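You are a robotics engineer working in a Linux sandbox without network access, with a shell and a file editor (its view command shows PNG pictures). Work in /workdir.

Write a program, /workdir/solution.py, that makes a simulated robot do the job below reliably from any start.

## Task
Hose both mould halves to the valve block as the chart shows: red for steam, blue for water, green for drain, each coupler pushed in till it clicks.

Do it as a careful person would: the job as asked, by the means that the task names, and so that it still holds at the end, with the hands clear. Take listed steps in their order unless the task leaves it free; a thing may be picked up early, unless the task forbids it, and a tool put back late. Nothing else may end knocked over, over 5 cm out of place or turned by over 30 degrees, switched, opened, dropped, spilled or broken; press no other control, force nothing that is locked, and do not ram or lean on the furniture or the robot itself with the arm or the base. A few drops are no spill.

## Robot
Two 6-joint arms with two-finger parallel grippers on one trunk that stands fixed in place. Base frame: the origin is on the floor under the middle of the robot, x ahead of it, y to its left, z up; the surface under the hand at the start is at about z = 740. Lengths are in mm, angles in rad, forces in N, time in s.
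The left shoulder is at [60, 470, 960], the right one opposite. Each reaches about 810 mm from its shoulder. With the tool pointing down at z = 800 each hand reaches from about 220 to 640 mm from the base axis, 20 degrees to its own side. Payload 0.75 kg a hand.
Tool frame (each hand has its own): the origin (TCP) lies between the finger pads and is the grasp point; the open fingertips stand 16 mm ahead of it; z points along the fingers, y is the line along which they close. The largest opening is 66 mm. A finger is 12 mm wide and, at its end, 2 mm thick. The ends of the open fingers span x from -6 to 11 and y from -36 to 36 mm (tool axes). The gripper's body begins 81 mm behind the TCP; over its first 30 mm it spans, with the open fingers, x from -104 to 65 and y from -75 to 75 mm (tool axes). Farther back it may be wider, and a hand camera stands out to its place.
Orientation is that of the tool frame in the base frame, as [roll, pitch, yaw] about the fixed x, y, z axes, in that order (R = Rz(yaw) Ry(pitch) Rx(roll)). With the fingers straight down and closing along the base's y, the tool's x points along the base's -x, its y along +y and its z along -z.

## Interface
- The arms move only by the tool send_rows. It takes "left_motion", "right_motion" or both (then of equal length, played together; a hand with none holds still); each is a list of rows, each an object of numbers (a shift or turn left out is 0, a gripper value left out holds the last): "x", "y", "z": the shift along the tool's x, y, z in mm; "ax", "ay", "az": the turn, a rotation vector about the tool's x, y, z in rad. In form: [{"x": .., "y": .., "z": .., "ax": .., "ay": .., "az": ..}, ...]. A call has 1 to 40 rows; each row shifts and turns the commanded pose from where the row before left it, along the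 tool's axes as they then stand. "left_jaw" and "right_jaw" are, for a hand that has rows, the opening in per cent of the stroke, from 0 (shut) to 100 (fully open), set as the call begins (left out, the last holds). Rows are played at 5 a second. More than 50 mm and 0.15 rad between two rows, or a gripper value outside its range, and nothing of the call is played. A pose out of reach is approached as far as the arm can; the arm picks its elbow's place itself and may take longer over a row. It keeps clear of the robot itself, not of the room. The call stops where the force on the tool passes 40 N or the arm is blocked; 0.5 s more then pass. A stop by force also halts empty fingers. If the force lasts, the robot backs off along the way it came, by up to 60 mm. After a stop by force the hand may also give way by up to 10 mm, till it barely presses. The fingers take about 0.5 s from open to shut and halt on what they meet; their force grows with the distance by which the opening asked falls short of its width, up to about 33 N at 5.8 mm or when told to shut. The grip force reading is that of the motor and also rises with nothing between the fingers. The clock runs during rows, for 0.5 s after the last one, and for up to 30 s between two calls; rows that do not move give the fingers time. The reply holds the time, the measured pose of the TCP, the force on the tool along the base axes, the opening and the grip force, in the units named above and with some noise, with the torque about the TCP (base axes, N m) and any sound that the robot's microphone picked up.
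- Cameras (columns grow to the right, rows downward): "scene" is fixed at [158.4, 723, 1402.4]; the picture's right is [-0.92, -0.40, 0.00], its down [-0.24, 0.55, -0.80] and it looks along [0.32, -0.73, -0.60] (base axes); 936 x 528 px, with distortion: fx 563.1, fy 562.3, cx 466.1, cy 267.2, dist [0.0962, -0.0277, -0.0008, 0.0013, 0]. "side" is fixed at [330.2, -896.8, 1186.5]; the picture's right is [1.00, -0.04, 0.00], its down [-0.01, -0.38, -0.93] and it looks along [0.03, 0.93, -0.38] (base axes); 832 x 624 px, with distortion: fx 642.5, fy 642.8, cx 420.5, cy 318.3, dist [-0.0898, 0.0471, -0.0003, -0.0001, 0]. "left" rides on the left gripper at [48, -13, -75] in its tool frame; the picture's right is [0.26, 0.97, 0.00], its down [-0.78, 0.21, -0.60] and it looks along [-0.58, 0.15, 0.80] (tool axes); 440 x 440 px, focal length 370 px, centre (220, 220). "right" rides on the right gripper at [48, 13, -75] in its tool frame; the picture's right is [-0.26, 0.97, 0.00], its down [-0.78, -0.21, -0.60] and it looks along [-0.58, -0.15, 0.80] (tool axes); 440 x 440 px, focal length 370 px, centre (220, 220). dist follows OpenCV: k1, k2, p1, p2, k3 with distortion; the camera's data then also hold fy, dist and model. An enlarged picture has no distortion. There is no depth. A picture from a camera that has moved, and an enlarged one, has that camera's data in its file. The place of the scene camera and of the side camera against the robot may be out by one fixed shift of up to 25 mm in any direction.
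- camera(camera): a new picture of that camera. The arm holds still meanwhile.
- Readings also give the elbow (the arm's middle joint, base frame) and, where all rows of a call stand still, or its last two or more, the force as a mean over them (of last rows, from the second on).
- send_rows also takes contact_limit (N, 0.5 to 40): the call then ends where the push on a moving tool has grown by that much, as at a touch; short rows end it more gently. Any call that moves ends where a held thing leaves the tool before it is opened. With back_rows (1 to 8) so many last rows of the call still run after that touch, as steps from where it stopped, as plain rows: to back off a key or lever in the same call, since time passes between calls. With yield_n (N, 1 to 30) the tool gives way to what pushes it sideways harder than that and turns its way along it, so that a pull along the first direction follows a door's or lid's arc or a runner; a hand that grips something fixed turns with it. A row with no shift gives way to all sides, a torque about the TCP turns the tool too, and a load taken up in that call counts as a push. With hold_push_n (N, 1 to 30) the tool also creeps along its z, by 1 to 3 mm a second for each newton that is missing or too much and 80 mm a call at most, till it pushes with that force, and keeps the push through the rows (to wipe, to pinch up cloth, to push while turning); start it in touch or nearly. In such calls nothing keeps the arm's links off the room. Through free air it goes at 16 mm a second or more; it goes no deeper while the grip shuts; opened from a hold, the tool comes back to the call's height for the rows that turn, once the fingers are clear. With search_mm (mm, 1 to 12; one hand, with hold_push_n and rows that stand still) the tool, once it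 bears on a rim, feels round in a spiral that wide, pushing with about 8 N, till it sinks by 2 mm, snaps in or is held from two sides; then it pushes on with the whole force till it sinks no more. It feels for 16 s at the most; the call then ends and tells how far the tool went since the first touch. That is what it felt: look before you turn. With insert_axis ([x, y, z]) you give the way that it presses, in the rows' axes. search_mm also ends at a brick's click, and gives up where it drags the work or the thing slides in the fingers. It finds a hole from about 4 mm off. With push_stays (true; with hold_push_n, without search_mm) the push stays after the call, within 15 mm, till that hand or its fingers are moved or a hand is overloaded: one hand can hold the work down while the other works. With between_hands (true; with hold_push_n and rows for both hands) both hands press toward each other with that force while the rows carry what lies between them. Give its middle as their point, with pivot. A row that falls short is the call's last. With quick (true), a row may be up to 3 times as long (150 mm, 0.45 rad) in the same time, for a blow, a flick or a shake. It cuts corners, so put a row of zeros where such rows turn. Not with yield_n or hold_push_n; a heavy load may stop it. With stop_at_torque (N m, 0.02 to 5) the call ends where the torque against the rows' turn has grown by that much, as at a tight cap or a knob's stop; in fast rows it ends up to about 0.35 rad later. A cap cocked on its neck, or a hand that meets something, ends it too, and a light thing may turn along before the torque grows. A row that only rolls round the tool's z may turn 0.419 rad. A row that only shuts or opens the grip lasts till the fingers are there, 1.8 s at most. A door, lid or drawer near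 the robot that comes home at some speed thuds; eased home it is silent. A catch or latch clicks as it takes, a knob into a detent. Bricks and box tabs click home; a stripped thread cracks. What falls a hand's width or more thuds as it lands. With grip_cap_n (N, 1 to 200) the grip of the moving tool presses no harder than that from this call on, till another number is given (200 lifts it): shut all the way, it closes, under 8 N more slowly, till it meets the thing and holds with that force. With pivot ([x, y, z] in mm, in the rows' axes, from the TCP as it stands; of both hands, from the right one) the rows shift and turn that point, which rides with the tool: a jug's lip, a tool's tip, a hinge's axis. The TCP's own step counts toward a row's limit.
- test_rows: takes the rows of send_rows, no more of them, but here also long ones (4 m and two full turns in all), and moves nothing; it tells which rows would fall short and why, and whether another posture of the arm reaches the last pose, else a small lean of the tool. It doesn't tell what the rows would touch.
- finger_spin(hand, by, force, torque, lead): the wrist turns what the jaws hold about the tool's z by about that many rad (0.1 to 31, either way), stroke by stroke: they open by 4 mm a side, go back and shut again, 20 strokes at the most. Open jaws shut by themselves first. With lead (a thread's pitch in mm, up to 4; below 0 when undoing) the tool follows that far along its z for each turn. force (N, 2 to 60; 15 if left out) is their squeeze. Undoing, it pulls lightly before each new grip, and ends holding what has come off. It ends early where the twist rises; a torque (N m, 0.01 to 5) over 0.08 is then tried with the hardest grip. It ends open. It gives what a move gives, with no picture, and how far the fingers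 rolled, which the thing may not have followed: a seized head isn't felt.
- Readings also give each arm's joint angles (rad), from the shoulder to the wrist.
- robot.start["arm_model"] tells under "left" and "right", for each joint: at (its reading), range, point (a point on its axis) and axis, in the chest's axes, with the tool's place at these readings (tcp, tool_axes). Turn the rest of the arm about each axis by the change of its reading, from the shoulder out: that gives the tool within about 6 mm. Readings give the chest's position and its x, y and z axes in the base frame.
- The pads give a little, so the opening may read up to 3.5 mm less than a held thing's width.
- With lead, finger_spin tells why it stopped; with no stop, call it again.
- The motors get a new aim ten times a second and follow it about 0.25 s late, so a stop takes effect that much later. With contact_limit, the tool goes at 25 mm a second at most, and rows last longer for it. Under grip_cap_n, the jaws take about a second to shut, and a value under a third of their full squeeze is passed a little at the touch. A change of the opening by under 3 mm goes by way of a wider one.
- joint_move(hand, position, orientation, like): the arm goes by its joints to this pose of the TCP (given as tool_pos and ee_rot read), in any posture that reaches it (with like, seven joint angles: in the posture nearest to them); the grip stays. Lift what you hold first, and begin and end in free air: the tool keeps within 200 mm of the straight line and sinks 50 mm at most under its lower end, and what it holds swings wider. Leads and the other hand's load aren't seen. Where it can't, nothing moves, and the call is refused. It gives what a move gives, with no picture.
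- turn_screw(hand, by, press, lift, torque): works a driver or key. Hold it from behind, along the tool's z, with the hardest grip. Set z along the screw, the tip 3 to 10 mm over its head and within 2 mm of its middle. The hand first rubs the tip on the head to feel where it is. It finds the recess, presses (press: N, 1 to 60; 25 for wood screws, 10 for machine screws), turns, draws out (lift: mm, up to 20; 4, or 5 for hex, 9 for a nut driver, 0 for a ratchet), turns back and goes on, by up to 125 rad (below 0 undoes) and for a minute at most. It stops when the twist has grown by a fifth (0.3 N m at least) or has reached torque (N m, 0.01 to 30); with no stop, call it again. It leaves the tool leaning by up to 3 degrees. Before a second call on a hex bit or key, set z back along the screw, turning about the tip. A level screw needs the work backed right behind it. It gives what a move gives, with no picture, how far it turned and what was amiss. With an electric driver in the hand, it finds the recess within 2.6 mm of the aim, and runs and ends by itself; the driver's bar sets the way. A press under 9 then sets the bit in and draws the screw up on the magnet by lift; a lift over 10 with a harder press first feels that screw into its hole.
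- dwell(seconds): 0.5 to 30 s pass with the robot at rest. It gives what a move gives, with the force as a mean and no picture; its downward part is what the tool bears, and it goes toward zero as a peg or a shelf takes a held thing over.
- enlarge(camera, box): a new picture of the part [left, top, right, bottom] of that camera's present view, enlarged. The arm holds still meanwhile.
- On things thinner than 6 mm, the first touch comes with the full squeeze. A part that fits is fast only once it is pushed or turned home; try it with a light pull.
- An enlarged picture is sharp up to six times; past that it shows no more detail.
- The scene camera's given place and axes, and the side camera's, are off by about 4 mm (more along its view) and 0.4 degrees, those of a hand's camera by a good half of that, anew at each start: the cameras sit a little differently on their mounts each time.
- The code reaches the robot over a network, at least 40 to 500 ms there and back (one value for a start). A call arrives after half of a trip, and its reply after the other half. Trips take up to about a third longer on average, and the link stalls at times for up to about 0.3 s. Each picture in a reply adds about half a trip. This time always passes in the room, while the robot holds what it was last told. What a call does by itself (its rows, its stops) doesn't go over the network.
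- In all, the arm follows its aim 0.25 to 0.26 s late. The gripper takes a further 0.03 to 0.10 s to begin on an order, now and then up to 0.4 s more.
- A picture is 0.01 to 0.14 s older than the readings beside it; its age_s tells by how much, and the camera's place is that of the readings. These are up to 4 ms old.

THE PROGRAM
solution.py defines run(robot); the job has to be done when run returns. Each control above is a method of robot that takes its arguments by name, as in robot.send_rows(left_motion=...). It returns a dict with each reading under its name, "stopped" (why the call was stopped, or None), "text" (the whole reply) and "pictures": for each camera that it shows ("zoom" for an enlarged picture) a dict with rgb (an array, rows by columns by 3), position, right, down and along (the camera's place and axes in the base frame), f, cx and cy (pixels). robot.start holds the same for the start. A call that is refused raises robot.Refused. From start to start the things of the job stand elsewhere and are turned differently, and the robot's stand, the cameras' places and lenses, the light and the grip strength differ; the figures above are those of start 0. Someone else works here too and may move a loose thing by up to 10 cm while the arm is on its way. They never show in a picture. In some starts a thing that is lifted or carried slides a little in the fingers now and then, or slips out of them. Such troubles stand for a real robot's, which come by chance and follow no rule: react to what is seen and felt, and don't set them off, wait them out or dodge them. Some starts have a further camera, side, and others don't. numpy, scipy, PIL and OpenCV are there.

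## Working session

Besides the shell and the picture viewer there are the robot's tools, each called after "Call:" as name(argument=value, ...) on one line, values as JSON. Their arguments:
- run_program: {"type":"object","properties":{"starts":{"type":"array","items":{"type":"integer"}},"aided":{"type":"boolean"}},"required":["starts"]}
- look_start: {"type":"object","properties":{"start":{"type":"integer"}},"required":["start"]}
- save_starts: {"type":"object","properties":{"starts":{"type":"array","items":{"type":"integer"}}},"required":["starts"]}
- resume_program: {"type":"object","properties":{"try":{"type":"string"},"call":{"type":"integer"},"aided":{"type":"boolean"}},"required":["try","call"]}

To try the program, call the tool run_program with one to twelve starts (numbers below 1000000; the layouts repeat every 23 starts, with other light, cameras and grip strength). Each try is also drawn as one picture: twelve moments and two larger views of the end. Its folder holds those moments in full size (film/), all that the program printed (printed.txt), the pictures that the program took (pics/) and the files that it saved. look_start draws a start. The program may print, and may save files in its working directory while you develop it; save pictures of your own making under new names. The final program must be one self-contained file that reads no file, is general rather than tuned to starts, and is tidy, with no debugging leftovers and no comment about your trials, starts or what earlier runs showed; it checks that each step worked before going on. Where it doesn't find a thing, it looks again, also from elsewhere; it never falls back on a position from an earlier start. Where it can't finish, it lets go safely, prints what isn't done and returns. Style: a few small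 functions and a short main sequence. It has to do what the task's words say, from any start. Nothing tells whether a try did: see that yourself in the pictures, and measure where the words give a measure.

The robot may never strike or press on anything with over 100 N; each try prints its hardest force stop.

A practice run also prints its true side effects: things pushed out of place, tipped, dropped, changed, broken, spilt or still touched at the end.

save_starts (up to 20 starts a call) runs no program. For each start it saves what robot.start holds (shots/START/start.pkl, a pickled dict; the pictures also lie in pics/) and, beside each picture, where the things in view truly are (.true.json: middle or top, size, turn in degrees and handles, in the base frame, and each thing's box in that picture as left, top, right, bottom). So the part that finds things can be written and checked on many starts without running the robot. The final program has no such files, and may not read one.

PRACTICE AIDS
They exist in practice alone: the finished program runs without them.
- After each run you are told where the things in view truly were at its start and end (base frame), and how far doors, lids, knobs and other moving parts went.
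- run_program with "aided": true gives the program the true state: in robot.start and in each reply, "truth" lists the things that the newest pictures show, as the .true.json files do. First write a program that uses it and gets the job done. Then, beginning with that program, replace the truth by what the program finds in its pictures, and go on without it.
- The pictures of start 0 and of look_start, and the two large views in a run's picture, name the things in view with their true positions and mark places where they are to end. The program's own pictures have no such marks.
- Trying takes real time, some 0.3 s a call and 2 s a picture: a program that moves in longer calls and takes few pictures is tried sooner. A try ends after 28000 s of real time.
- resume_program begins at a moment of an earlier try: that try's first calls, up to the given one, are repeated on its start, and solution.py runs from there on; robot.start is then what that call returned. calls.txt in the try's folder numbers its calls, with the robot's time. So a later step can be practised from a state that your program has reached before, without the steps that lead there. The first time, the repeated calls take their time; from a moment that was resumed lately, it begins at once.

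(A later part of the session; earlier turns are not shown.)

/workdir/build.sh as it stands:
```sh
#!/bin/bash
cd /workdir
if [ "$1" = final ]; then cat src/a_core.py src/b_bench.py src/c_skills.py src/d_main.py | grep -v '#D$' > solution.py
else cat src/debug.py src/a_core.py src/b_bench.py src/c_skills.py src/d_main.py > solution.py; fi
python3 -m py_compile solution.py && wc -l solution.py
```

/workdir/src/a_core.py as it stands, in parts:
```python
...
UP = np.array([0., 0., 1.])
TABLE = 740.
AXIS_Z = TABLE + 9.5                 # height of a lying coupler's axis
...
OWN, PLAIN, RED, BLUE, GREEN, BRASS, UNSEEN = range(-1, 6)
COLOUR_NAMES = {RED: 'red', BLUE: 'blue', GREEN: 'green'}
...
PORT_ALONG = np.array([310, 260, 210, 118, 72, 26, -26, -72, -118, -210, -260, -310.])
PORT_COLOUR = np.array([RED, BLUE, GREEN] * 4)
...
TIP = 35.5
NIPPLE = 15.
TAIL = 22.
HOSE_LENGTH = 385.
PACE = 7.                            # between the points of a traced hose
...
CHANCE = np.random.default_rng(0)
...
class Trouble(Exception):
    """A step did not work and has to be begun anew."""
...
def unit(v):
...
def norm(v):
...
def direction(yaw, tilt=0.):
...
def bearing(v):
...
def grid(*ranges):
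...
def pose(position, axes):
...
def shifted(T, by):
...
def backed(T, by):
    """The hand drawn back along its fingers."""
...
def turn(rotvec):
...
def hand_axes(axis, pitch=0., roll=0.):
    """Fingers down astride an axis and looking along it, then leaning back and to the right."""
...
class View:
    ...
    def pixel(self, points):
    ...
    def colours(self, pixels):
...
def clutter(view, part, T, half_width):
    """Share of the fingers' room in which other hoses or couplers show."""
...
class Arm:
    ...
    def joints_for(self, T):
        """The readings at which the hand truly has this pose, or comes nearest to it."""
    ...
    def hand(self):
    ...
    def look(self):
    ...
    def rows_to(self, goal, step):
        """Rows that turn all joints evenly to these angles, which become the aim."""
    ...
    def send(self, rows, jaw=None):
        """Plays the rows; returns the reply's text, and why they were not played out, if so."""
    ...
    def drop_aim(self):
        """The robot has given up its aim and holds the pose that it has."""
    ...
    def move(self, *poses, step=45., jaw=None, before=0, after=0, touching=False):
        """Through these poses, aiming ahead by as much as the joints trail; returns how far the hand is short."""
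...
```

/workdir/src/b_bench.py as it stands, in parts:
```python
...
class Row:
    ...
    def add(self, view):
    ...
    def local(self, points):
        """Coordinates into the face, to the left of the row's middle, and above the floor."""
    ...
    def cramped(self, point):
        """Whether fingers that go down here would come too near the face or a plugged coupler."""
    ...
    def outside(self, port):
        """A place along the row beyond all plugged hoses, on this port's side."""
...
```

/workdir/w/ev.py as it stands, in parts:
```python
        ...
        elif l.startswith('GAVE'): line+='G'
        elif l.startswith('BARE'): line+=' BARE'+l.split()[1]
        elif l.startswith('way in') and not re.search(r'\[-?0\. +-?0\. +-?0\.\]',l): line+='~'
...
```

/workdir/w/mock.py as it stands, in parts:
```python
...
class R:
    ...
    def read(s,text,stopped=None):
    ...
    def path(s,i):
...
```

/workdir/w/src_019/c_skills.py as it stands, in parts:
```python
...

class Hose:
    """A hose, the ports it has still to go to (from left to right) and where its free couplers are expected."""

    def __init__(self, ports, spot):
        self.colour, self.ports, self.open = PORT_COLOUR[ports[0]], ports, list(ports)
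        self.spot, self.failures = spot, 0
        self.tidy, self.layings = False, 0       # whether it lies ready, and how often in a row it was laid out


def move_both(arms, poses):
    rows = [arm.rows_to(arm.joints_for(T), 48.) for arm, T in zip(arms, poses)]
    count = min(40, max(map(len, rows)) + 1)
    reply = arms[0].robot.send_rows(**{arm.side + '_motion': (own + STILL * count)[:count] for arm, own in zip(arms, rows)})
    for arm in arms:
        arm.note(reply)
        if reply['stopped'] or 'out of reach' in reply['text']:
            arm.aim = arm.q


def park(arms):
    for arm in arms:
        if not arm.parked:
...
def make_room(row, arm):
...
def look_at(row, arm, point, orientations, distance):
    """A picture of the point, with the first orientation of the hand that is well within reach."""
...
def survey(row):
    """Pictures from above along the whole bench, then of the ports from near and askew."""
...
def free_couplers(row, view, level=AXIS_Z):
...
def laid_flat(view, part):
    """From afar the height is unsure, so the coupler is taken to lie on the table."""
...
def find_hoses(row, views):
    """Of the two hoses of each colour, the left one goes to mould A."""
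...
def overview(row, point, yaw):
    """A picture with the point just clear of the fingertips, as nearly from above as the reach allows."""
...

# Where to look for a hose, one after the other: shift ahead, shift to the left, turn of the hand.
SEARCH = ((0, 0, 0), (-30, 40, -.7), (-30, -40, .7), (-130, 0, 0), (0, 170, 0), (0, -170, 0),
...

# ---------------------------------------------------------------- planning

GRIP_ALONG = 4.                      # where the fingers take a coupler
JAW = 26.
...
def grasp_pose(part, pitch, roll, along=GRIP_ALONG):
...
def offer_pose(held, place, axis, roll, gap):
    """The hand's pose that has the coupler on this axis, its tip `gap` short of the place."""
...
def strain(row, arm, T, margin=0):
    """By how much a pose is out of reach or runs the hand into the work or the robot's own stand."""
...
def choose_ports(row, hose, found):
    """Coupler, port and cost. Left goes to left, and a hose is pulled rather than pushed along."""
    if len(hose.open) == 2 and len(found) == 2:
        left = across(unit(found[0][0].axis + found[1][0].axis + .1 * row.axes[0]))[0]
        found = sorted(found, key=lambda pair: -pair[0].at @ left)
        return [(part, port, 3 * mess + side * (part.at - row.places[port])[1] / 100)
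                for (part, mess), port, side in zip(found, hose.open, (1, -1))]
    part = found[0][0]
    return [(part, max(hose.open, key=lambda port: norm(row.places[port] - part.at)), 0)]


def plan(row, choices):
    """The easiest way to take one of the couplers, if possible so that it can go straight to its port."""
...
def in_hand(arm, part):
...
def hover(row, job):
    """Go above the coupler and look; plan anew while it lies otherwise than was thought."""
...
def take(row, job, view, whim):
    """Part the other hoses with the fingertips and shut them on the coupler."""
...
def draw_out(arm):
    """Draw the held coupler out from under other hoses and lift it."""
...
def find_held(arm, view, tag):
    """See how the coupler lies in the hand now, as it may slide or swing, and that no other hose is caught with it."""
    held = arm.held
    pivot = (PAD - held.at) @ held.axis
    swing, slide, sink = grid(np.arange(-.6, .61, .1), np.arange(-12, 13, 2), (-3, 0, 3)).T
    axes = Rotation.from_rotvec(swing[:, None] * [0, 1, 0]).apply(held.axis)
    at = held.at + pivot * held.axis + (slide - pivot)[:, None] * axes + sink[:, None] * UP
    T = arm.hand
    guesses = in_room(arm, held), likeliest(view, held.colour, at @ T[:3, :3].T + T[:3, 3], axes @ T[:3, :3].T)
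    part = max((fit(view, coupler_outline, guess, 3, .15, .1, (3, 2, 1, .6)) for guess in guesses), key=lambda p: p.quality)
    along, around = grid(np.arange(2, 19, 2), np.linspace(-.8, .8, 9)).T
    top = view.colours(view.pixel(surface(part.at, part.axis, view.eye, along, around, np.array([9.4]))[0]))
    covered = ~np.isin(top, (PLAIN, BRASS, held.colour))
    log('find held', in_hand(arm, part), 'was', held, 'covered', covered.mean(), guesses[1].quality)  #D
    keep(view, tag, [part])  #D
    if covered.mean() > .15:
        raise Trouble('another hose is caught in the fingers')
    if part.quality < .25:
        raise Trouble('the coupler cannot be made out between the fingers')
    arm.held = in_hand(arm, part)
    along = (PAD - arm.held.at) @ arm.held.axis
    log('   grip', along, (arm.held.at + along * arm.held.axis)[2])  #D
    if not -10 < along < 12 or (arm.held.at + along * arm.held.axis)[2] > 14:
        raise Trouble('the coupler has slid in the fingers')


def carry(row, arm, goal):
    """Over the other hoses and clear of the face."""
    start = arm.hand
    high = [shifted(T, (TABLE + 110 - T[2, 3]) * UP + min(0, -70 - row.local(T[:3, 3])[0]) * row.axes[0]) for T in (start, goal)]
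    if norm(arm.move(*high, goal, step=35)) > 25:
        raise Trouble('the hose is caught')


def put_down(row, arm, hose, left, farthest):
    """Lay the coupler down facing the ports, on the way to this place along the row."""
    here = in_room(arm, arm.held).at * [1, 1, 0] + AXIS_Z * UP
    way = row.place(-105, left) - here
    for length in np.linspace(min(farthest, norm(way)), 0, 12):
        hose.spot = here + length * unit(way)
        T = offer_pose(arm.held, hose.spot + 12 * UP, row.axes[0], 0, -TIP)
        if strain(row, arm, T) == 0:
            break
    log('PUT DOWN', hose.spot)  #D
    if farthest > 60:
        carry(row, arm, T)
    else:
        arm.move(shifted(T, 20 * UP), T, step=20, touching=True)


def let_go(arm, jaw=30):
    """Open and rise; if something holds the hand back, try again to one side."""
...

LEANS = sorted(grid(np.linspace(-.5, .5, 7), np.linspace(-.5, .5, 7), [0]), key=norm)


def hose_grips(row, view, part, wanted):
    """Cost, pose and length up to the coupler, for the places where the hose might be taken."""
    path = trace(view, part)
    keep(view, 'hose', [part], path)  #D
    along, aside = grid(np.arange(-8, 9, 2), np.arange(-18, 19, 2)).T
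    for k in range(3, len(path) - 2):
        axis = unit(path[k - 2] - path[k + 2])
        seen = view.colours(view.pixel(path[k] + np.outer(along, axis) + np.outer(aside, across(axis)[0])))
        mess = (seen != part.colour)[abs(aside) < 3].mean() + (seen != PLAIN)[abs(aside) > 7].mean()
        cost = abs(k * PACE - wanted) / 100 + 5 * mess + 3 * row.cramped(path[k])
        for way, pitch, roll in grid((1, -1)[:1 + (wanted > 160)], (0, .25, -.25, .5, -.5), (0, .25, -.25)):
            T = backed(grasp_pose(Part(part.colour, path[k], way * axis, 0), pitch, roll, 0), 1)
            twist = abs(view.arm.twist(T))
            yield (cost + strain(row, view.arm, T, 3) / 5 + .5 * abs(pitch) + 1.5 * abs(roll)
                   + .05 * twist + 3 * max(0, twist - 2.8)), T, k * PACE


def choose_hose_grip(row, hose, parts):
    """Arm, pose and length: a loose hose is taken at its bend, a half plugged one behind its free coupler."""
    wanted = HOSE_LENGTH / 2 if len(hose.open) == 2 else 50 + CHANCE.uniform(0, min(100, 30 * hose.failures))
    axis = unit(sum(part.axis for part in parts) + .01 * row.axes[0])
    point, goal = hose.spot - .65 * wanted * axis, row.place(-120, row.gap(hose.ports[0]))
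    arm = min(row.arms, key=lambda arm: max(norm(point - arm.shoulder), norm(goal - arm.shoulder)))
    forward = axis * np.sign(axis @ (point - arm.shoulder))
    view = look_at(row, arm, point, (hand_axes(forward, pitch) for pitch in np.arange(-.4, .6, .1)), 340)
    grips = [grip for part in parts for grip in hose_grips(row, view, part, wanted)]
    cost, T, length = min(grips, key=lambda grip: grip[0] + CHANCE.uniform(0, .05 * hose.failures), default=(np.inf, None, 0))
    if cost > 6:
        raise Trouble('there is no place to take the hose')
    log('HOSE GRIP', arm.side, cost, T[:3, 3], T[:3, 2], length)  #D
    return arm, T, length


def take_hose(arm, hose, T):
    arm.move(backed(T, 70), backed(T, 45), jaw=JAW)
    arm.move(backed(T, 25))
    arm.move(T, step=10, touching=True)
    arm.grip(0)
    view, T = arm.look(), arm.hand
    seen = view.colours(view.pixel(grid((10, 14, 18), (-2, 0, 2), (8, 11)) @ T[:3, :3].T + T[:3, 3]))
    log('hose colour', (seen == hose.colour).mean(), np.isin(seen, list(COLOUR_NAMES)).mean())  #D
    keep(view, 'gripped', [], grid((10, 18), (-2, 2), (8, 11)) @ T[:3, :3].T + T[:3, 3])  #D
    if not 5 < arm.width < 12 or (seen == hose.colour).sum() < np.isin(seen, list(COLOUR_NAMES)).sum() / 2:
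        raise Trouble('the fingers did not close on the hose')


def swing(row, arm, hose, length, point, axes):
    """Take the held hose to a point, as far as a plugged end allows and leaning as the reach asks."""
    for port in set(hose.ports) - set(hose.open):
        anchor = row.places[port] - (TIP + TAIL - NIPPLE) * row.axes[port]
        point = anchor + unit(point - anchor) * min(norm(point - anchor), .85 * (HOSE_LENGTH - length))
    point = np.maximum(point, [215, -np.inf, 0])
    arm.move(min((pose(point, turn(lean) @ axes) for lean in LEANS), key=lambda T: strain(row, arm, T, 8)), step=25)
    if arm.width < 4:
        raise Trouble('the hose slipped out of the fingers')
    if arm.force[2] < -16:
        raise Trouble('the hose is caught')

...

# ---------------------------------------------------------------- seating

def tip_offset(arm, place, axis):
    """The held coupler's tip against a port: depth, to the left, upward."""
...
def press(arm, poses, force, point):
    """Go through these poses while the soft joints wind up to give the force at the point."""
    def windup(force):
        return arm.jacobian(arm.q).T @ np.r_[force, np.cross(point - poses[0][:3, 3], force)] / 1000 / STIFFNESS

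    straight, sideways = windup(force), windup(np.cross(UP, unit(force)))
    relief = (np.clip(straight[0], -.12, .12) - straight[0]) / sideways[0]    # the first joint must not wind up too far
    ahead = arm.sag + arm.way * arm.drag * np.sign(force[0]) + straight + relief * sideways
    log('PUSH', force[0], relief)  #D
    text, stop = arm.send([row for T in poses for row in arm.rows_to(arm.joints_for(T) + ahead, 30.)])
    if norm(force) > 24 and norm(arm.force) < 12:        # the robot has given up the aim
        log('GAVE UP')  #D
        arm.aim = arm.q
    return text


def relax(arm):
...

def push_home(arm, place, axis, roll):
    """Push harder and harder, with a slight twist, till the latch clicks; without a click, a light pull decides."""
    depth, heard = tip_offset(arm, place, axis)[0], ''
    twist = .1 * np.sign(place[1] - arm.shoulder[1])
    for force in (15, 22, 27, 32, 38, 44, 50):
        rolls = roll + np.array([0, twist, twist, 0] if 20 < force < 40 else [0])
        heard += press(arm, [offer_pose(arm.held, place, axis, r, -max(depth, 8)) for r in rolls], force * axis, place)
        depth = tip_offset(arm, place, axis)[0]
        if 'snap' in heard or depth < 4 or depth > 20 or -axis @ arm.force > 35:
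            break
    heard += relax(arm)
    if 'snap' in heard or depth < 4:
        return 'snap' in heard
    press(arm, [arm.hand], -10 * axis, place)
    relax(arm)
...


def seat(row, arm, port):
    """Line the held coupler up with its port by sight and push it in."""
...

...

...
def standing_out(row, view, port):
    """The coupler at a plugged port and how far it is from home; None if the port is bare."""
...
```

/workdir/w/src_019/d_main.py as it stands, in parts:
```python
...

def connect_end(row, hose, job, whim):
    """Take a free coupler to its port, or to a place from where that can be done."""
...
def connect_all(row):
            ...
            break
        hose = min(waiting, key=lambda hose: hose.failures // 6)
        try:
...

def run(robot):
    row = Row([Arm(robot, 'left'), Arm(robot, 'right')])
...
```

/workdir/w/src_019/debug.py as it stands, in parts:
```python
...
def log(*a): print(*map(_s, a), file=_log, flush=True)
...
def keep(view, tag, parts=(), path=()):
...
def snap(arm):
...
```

```bash
cd /workdir; python3 - <<'E'
import re
def sub(path, old, new, count=1):
    s=open(path).read()
    assert s.count(old)==count, (path, old, s.count(old))
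    open(path,'w').write(s.replace(old,new))
def between(path, start, end, new):
    s=open(path).read(); i=s.index(start); j=s.index(end,i) if end else len(s)
    open(path,'w').write(s[:i]+new+s[j:])
A,B,C,D=['src/%s.py'%n for n in('a_core','b_bench','c_skills','d_main')]
between(C,"class Hose:","def move_both",'''class Hose:
    """A hose, the ports it has still to go to (from left to right) and where its free couplers are expected."""

    def __init__(self, ports, spot):
        self.colour, self.ports, self.open = PORT_COLOUR[ports[0]], ports, list(ports)
        self.spot, self.failures = spot, 0
        self.picks = int(5 in ports or 6 in ports)     # tries at a coupler before the hose is laid out
        self.layings = 0                               # how often in a row it was laid out
        self.postponed = False

    @property
    def loose(self):
        return len(self.open) == 2

    @property
    def anchor(self):
        """The port of a half plugged hose."""
        return sum(self.ports) - self.open[0]


''')
between(C,"# Where to look for a hose","# ---------------------------------------------------------------- planning",'''# Where to look for a hose at first: shift ahead, shift to the left, turn of the hand.
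NEARBY = ((0, 0, 0), (-30, 40, -.7), (-30, -40, .7), (-130, 0, 0))


def search_places(row, hose):
    for ahead, left, yaw in NEARBY:
        yield hose.spot + [ahead, left, 0], yaw
    places = [row.place(*place) for place in grid((-90, -230), range(-480, 481, 160))]
    for place in sorted(places, key=lambda place: norm(place - hose.spot)):
        if hose.loose or norm(place - row.places[hose.anchor]) < 480:
            yield place, CHANCE.uniform(-.3, .3)


def belongs(row, hoses, hose, part):
    """Whether a free coupler can be this hose's rather than that of the other hose of its colour."""
    rival = min((norm(other.spot - part.at) for other in hoses
                 if other is not hose and other.colour == hose.colour and other.open), default=np.inf)
    if part.colour != hose.colour:
        return False
    if hose.loose:
        return rival > min(120, norm(hose.spot - part.at))
    return rival > norm(hose.spot - part.at) and norm(row.places[hose.anchor] - part.at) < 490


def look_for(row, hoses, hose):
    """The hose's free couplers, each with the clutter round it."""
    found = []
    for count, (point, yaw) in enumerate(search_places(row, hose)):
        view = overview(row, point, yaw)
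        parts = [laid_flat(view, part) for part in free_couplers(row, view)]
        keep(view, 'over', parts)  #D
        found += [(part, clutter(view, part, grasp_pose(part, .35, 0), 18)) for part in parts if belongs(row, hoses, hose, part)]
        found.sort(key=lambda pair: -pair[0].quality)
        found = [pair for k, pair in enumerate(found) if all(norm(pair[0].at - other.at) > 17 for other, _ in found[:k])]
        if sum(part.quality > .4 for part, _ in found) >= len(hose.open) or found and count >= 2:
            return found[:len(hose.open)]
    raise Trouble('no free coupler is to be seen')


''')
sub(C,"    if len(hose.open) == 2 and len(found) == 2:\n","    if len(found) == 2:\n")
sub(C,"max(hose.open, key=lambda port: norm(row.places[port] - part.at))","min(hose.open, key=lambda port: norm(row.places[port] - part.at))")
sub(C,"if not -10 < along < 12 or (arm.held.at + along * arm.held.axis)[2] > 14:","if not -11 < along < 13 or (arm.held.at + along * arm.held.axis)[2] > 15:")
sub(C,"    if norm(arm.move(*high, goal, step=35)) > 25:","    if arm.move(*high, goal, step=35) > 25:")
sub(C,"    way = row.place(-105, left) - here","    way = row.place(-100, left) - here")
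sub(C,"""    along, aside = grid(np.arange(-8, 9, 2), np.arange(-18, 19, 2)).T
    for k""","""    covered = ~np.isin(view.colours(view.pixel(path)), (part.colour, PLAIN, UNSEEN))
    along, aside = grid(np.arange(-8, 9, 2), np.arange(-18, 19, 2)).T
    for k""")
sub(C,"cost = abs(k * PACE - wanted) / 100 + 5 * mess + 3 * row.cramped(path[k])","cost = abs(k * PACE - wanted) / 100 + 5 * mess + 1.5 * covered[max(0, k - 6):k + 7].any() + 3 * row.cramped(path[k])")
between(C,"def choose_hose_grip","# ---------------------------------------------------------------- seating",'''def choose_hose_grip(row, hose, parts):
    """A loose hose is taken at its bend, a half plugged one behind its free coupler."""
    wanted = HOSE_LENGTH / 2 if hose.loose else 50 + CHANCE.uniform(0, min(100, 20 * hose.failures))
    axis = unit(sum(part.axis for part in parts) + .01 * row.axes[0])
    point, goal = hose.spot - .65 * wanted * axis, row.place(-120, laying_place(row, hose))
    arm = min(row.arms, key=lambda arm: max(norm(point - arm.shoulder), norm(goal - arm.shoulder)))
    forward = axis * np.sign(axis @ (point - arm.shoulder))
    view = look_at(row, arm, point, (hand_axes(forward, pitch) for pitch in np.arange(-.4, .6, .1)), 340)
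    grips = [grip for part in parts for grip in hose_grips(row, view, part, wanted)]
    grip = min(grips, key=lambda grip: grip.cost + CHANCE.uniform(0, .05 * hose.failures), default=Grip(np.inf, arm, np.eye(4), 0))
    log('HOSE GRIP', arm.side, grip.cost, grip.pose[:3, 3], grip.pose[:3, 2], float(grip.length))  #D
    return grip


def laying_place(row, hose):
    """Where along the row to lay a hose: beyond the plugged ones, as far as its own plugged end allows."""
    left = row.outside(hose.ports[0])
    return left if hose.loose else np.clip(left, PORT_ALONG[hose.anchor] - 215, PORT_ALONG[hose.anchor] + 215)


def take_hose(arm, hose, T):
    arm.move(backed(T, 70), backed(T, 45), jaw=JAW)
    arm.move(backed(T, 25))
    arm.move(T, step=10, touching=True)
    arm.grip(0)
    view, T = arm.look(), arm.hand
    seen = view.colours(view.pixel(grid((10, 14, 18), (-2, 0, 2), (8, 11)) @ T[:3, :3].T + T[:3, 3]))
    log('hose colour', (seen == hose.colour).mean(), np.isin(seen, list(COLOUR_NAMES)).mean())  #D
    keep(view, 'gripped', [], grid((10, 18), (-2, 2), (8, 11)) @ T[:3, :3].T + T[:3, 3])  #D
    if not 2.5 < arm.width < 12 or (seen == hose.colour).sum() < np.isin(seen, list(COLOUR_NAMES)).sum() / 2:
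        raise Trouble('the fingers did not close on the hose')


def swing(row, hose, grip, point, axes):
    """Take the held hose to a point, as far as a plugged end allows and leaning as the reach asks."""
    if not hose.loose:
        anchor = row.places[hose.anchor] - (TIP + TAIL - NIPPLE) * row.axes[hose.anchor]
        point = anchor + unit(point - anchor) * min(norm(point - anchor), .85 * (HOSE_LENGTH - grip.length))
    point, arm = np.maximum(point, [215, -np.inf, 0]), grip.arm
    short = arm.move(min((pose(point, turn(lean) @ axes) for lean in LEANS), key=lambda T: strain(row, arm, T, 8)), step=25)
    if arm.width < 2:
        raise Trouble('the hose slipped out of the fingers')
    if arm.force[2] < -16 or norm(arm.force) > 23 or short > 20:
        raise Trouble('the hose is caught')


def lay_out(row, hose, grip):
    """Lift the hose clear of the others and lay it down where it is free; returns whether it then lies ready."""
    arm, start, left = grip.arm, grip.pose, laying_place(row, hose)
    hang = max(grip.length, HOSE_LENGTH - grip.length) if hose.loose else grip.length
    heading = np.sign(np.cross(start[:3, 0], hose.spot - start[:3, 3])[2]) * np.pi / 2 if hose.loose else 0
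    upright, facing = hand_axes(direction(bearing(-start[:3, 0]))), hand_axes(direction(row.layout[2] + heading))
    foot, top, reach = start[:3, 3] - (0 if hose.loose else 25) * row.axes[0], hang + 90, TAIL + .9 * hang
    try:
        take_hose(arm, hose, start)
        hose.spot = (hose.spot + foot) / 2 * [1, 1, 0] + AXIS_Z * UP
        for height in np.linspace(20, top, 4):
            swing(row, hose, grip, foot + height * UP, upright)
        snap(arm)  #D
        hose.spot = row.place(-85, left)
        swing(row, hose, grip, row.place(-120, left) + top * UP, facing)
        for angle in (1.2, .8, .4, 0):
            swing(row, hose, grip, row.place(-85 - reach * np.cos(angle), left) + (22 + reach * np.sin(angle)) * UP, facing)
        snap(arm)  #D
    except Trouble:
        if arm.width > 2 and arm.hand[2, 3] > TABLE + 80:
            arm.move(shifted(arm.hand, (TABLE + 80 - arm.hand[2, 3]) * UP), step=25, touching=True)
        raise
    finally:
        let_go(arm)
    return hang < HOSE_LENGTH / 2 + 50


''')
sub(C,"""LEANS = sorted(grid(np.linspace(-.5, .5, 7), np.linspace(-.5, .5, 7), [0]), key=norm)
""","""LEANS = sorted(grid(np.linspace(-.5, .5, 7), np.linspace(-.5, .5, 7), [0]), key=norm)

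Grip = namedtuple('Grip', 'cost arm pose length')      # length of the hose from the fingers to its coupler
""")
sub(C,'''    """Cost, pose and length up to the coupler, for the places where the hose might be taken."""''','''    """The places where the hose behind this coupler might be taken."""''')
sub(C,"""            yield (cost + strain(row, view.arm, T, 3) / 5 + .5 * abs(pitch) + 1.5 * abs(roll)
                   + .05 * twist + 3 * max(0, twist - 2.8)), T, k * PACE""","""            effort = strain(row, view.arm, T, 3) / 5 + .5 * abs(pitch) + 1.5 * abs(roll) + .05 * twist + 3 * max(0, twist - 2.8)
            yield Grip(cost + effort, view.arm, T, k * PACE)""")
sub(C,"""    if norm(force) > 24 and norm(arm.force) < 12:        # the robot has given up the aim
        log('GAVE UP')  #D
        arm.aim = arm.q
""","""    if norm(force) > 24 and norm(arm.force) < 12:
        log('GAVE UP')  #D
        arm.drop_aim()
""")
sub(C,"    text, stop = arm.send([row for T in poses for row in arm.rows_to(arm.joints_for(T) + ahead, 30.)])","    text = arm.send([row for T in poses for row in arm.rows_to(arm.joints_for(T) + ahead, 30.)])[0]")
between(C,"def push_home","def seat",'''def shove(arm, place, axis, roll, force):
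    """Push the held coupler into its port, with a slight twist to and fro where the force is moderate."""
    twists = .1 * np.sign(place[1] - arm.shoulder[1]) * np.array([0, 1, 1, 0] if 20 < force < 40 else [0])
    depth = max(tip_offset(arm, place, axis)[0], 8)
    return press(arm, [offer_pose(arm.held, place, axis, roll + twist, -depth) for twist in twists], force * axis, place)


def push_home(arm, place, axis, roll):
    """Push harder and harder till the latch clicks; without a click, a light pull decides."""
    heard = ''
    for force in (15, 22, 27, 32, 38, 44, 50):
        heard += shove(arm, place, axis, roll, force)
        depth = tip_offset(arm, place, axis)[0]
        if 'snap' in heard or depth < 4 or depth > 20 or -axis @ arm.force > 35:
            break
    if 'snap' in heard:
        shove(arm, place, axis, roll, 22)
    heard += relax(arm)
    if 'snap' in heard or depth < 4:
        return 'snap' in heard
    press(arm, [arm.hand], -10 * axis, place)
    relax(arm)
    find_held(arm, arm.look(), 'pulled')
    return tip_offset(arm, place, axis)[0] > 13


''')
s=open(C).read()
s+='''

def push_again(row, port, part):
    """Take hold of a coupler that stands out of its port and push it the rest of the way."""
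    job = plan(row, [(part, port, 0)])
    arm, T = job.arm, grasp_pose(part, job.pitch, job.rolls[0], 0)
    make_room(row, arm)
    try:
        arm.move(shifted(backed(T, 70), 50 * UP), backed(T, 70), backed(T, 45), jaw=JAW + 4)
        arm.move(backed(T, 25))
        arm.move(T, step=8, touching=True)
        arm.grip(0)
        if 14.5 < arm.width < 20.5:
            arm.held = in_hand(arm, part)
            for force in (22, 27):
                shove(arm, row.places[port], row.axes[port], job.rolls[0], force)
            relax(arm)
    finally:
        let_go(arm)
'''
open(C,'w').write(s)
between(D,"def connect_end","def run(robot)",'''def connect_end(row, hose, job, parts, whim):
    """Take a free coupler to its port, or to a place from where that can be done."""
    other = row.local(max((part.at for part in parts), key=lambda at: norm(at - job.part.at)))[1]
    job, view = hover(row, job)
    arm, left = job.arm, PORT_ALONG[job.port]
    try:
        take(row, job, view, whim)
        draw_out(arm)
        if job.direct:
            seat(row, arm, job.port)
            row.plugged.add(job.port)
            hose.open.remove(job.port)
            hose.spot, hose.failures, hose.picks = row.place(-120, np.clip(other, left - 320, left + 320)), 0, 2
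            log('DONE', job.port)  #D
        else:
            put_down(row, arm, hose, left + 45 * np.sign(left), 500)
            hose.failures, hose.picks = hose.failures + 1, 2
    except Trouble as trouble:
        log('TROUBLE', trouble)  #D
        hose.spot = (hose.spot + arm.hand[:3, 3]) / 2 * [1, 1, 0] + AXIS_Z * UP
        if arm.held:
            put_down(row, arm, hose, row.outside(job.port), 40)
        raise
    finally:
        let_go(arm)


def advance(row, hoses, hose):
    """The next step with this hose: lay it out if it lies badly, else connect an end."""
    def whim():
        return CHANCE.uniform(0, .06 * hose.failures)

    found = look_for(row, hoses, hose)
    parts = [part for part, _ in found]
    hose.spot = np.mean([part.at for part in parts], 0)
    job = plan(row, [(part, port, cost + 10 * whim()) for part, port, cost in choose_ports(row, hose, found)])
    ready = hose.picks > 0 and not row.cramped(job.part.at + GRIP_ALONG * job.part.axis)
    log('STATE', hose.picks, job.direct, [mess for _, mess in found], row.local(job.part.at), ready, hose.layings)  #D
    if not ready and hose.layings < 2:
        grip = choose_hose_grip(row, hose, parts)
        if grip.cost > 1.2 and hose.loose and not hose.postponed:
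            hose.postponed = True
            log('POSTPONED')  #D
            return
        if grip.cost < 3:
            hose.layings, hose.picks = hose.layings + 1, 0
            hose.picks = int(lay_out(row, hose, grip))
            return
    hose.layings, hose.picks = 0, hose.picks - 1
    connect_end(row, hose, job, parts, whim)


def inspect(row, hoses):
    """Look at the plugged ports again: reopen those that have lost their coupler, return those where it stands out."""
    proud = []
    for group in np.arange(12).reshape(4, 3):
        point = row.places[group[1]] - 20 * row.axes[group[1]]
        arm = row.arms[int(point[1] < 0)]
        view = look_at(row, arm, point, (hand_axes(direction(.5 * bearing(point - arm.shoulder)), pitch) for pitch in (.1, .3, .5)), 220)
        parts = []  #D
        for port in sorted(row.plugged.intersection(group.tolist())):
            part, out = standing_out(row, view, port)
            parts.append(part)  #D
            if part is None:
                log('BARE', port)  #D
                hose = next(hose for hose in hoses if port in hose.ports)
                row.plugged.remove(port)
                hose.open, hose.spot, hose.picks = sorted(hose.open + [port]), row.place(-60, PORT_ALONG[port]), 1
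            elif out > 1.6:
                proud.append((port, part))
        keep(view, 'check', parts)  #D
    for arm in row.arms:
        arm.popped = False
    return proud


def make_sure(row, hoses):
    for _ in range(2):
        proud = inspect(row, hoses)
        for port, part in proud:
            log('AGAIN', port)  #D
            push_again(row, port, part)
        if not proud:
            break


def connect_all(row):
    hoses = find_hoses(row, survey(row))
    for _ in range(70):
        try:
            if len(row.plugged) == 12 or any(arm.popped for arm in row.arms):
                make_sure(row, hoses)
        except Trouble:
            continue
        waiting = [hose for hose in hoses if hose.open and hose.failures < 12]
        if not waiting:
            break
        hose = min(waiting, key=lambda hose: (hose.failures // 6, hose.postponed and hose.loose and not hose.layings))
        try:
            advance(row, hoses, hose)
        except Trouble as trouble:
            hose.failures += 1
            log('FAILED', hose.open, trouble)  #D
            print(hose.open, str(trouble)[:32], end='; ')  #D


''')
sub('w/ev.py',"        elif l.startswith('BARE')","        elif l.startswith('POSTP'): line+='(later);'\n        elif l.startswith('AGAIN'): line+=' AGAIN'+l.split()[1]\n        elif l.startswith('BARE')")
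E
grep -n "gap(\|tidy" src/*.py; ./build.sh; for s in 1 2; do python3 w/mock.py $s & done; python3 w/mock.py 3 .2; wait
```

```text
1324 solution.py

ports [0, 1, 2, 3, 4, 5, 6, 7, 8, 9, 10, 11] colours ok True robot t 477 real 26

ports [0, 1, 2, 3, 4, 5, 6, 7, 8, 9, 10, 11] colours ok True robot t 519 real 27
[10] the coupler slipped out of the f; [10] the coupler slipped out of the f; [10] the coupler slipped out of the f; [8, 11] the move was stopped: force; [2] the move was stopped: force; [1, 4] the move was stopped: force; [1] the coupler slipped out of the f; 
ports [0, 1, 2, 3, 4, 5, 6, 7, 8, 9, 10, 11] colours ok True robot t 769 real 35
```

```bash
cd /workdir; python3 - <<'E'
def sub(path, old, new, count=1):
    s=open(path).read()
    assert s.count(old)==count, (path, old, s.count(old))
    open(path,'w').write(s.replace(old,new))
C,D='src/c_skills.py','src/d_main.py'
sub(C,"        self.postponed = False\n","        self.untouched = True\n")
sub(D,"""    found = look_for(row, hoses, hose)
    parts""","""    untouched, hose.untouched = hose.untouched, False
    found = look_for(row, hoses, hose)
    parts""")
sub(D,"""        if grip.cost > 1.2 and hose.loose and not hose.postponed:
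            hose.postponed = True
""","""        if grip.cost > 1.2 and untouched:      # another hose lies over it and goes first
            hoses.sort(key=lambda other: other is hose)
""")
sub(D,"key=lambda hose: (hose.failures // 6, hose.postponed and hose.loose and not hose.layings))","key=lambda hose: hose.failures // 6)")
E
./build.sh; python3 w/mock.py 4 .1; cp -r src w/src_020
```

```text
1325 solution.py
[2] the move was stopped: force; [2] the move was stopped: force; [2] the move was stopped: force; [1, 4] the coupler slipped out of the f; [1, 4] the coupler slipped out of the f; 
ports [0, 1, 2, 3, 4, 5, 6, 7, 8, 9, 10, 11] colours ok True robot t 738 real 25
```

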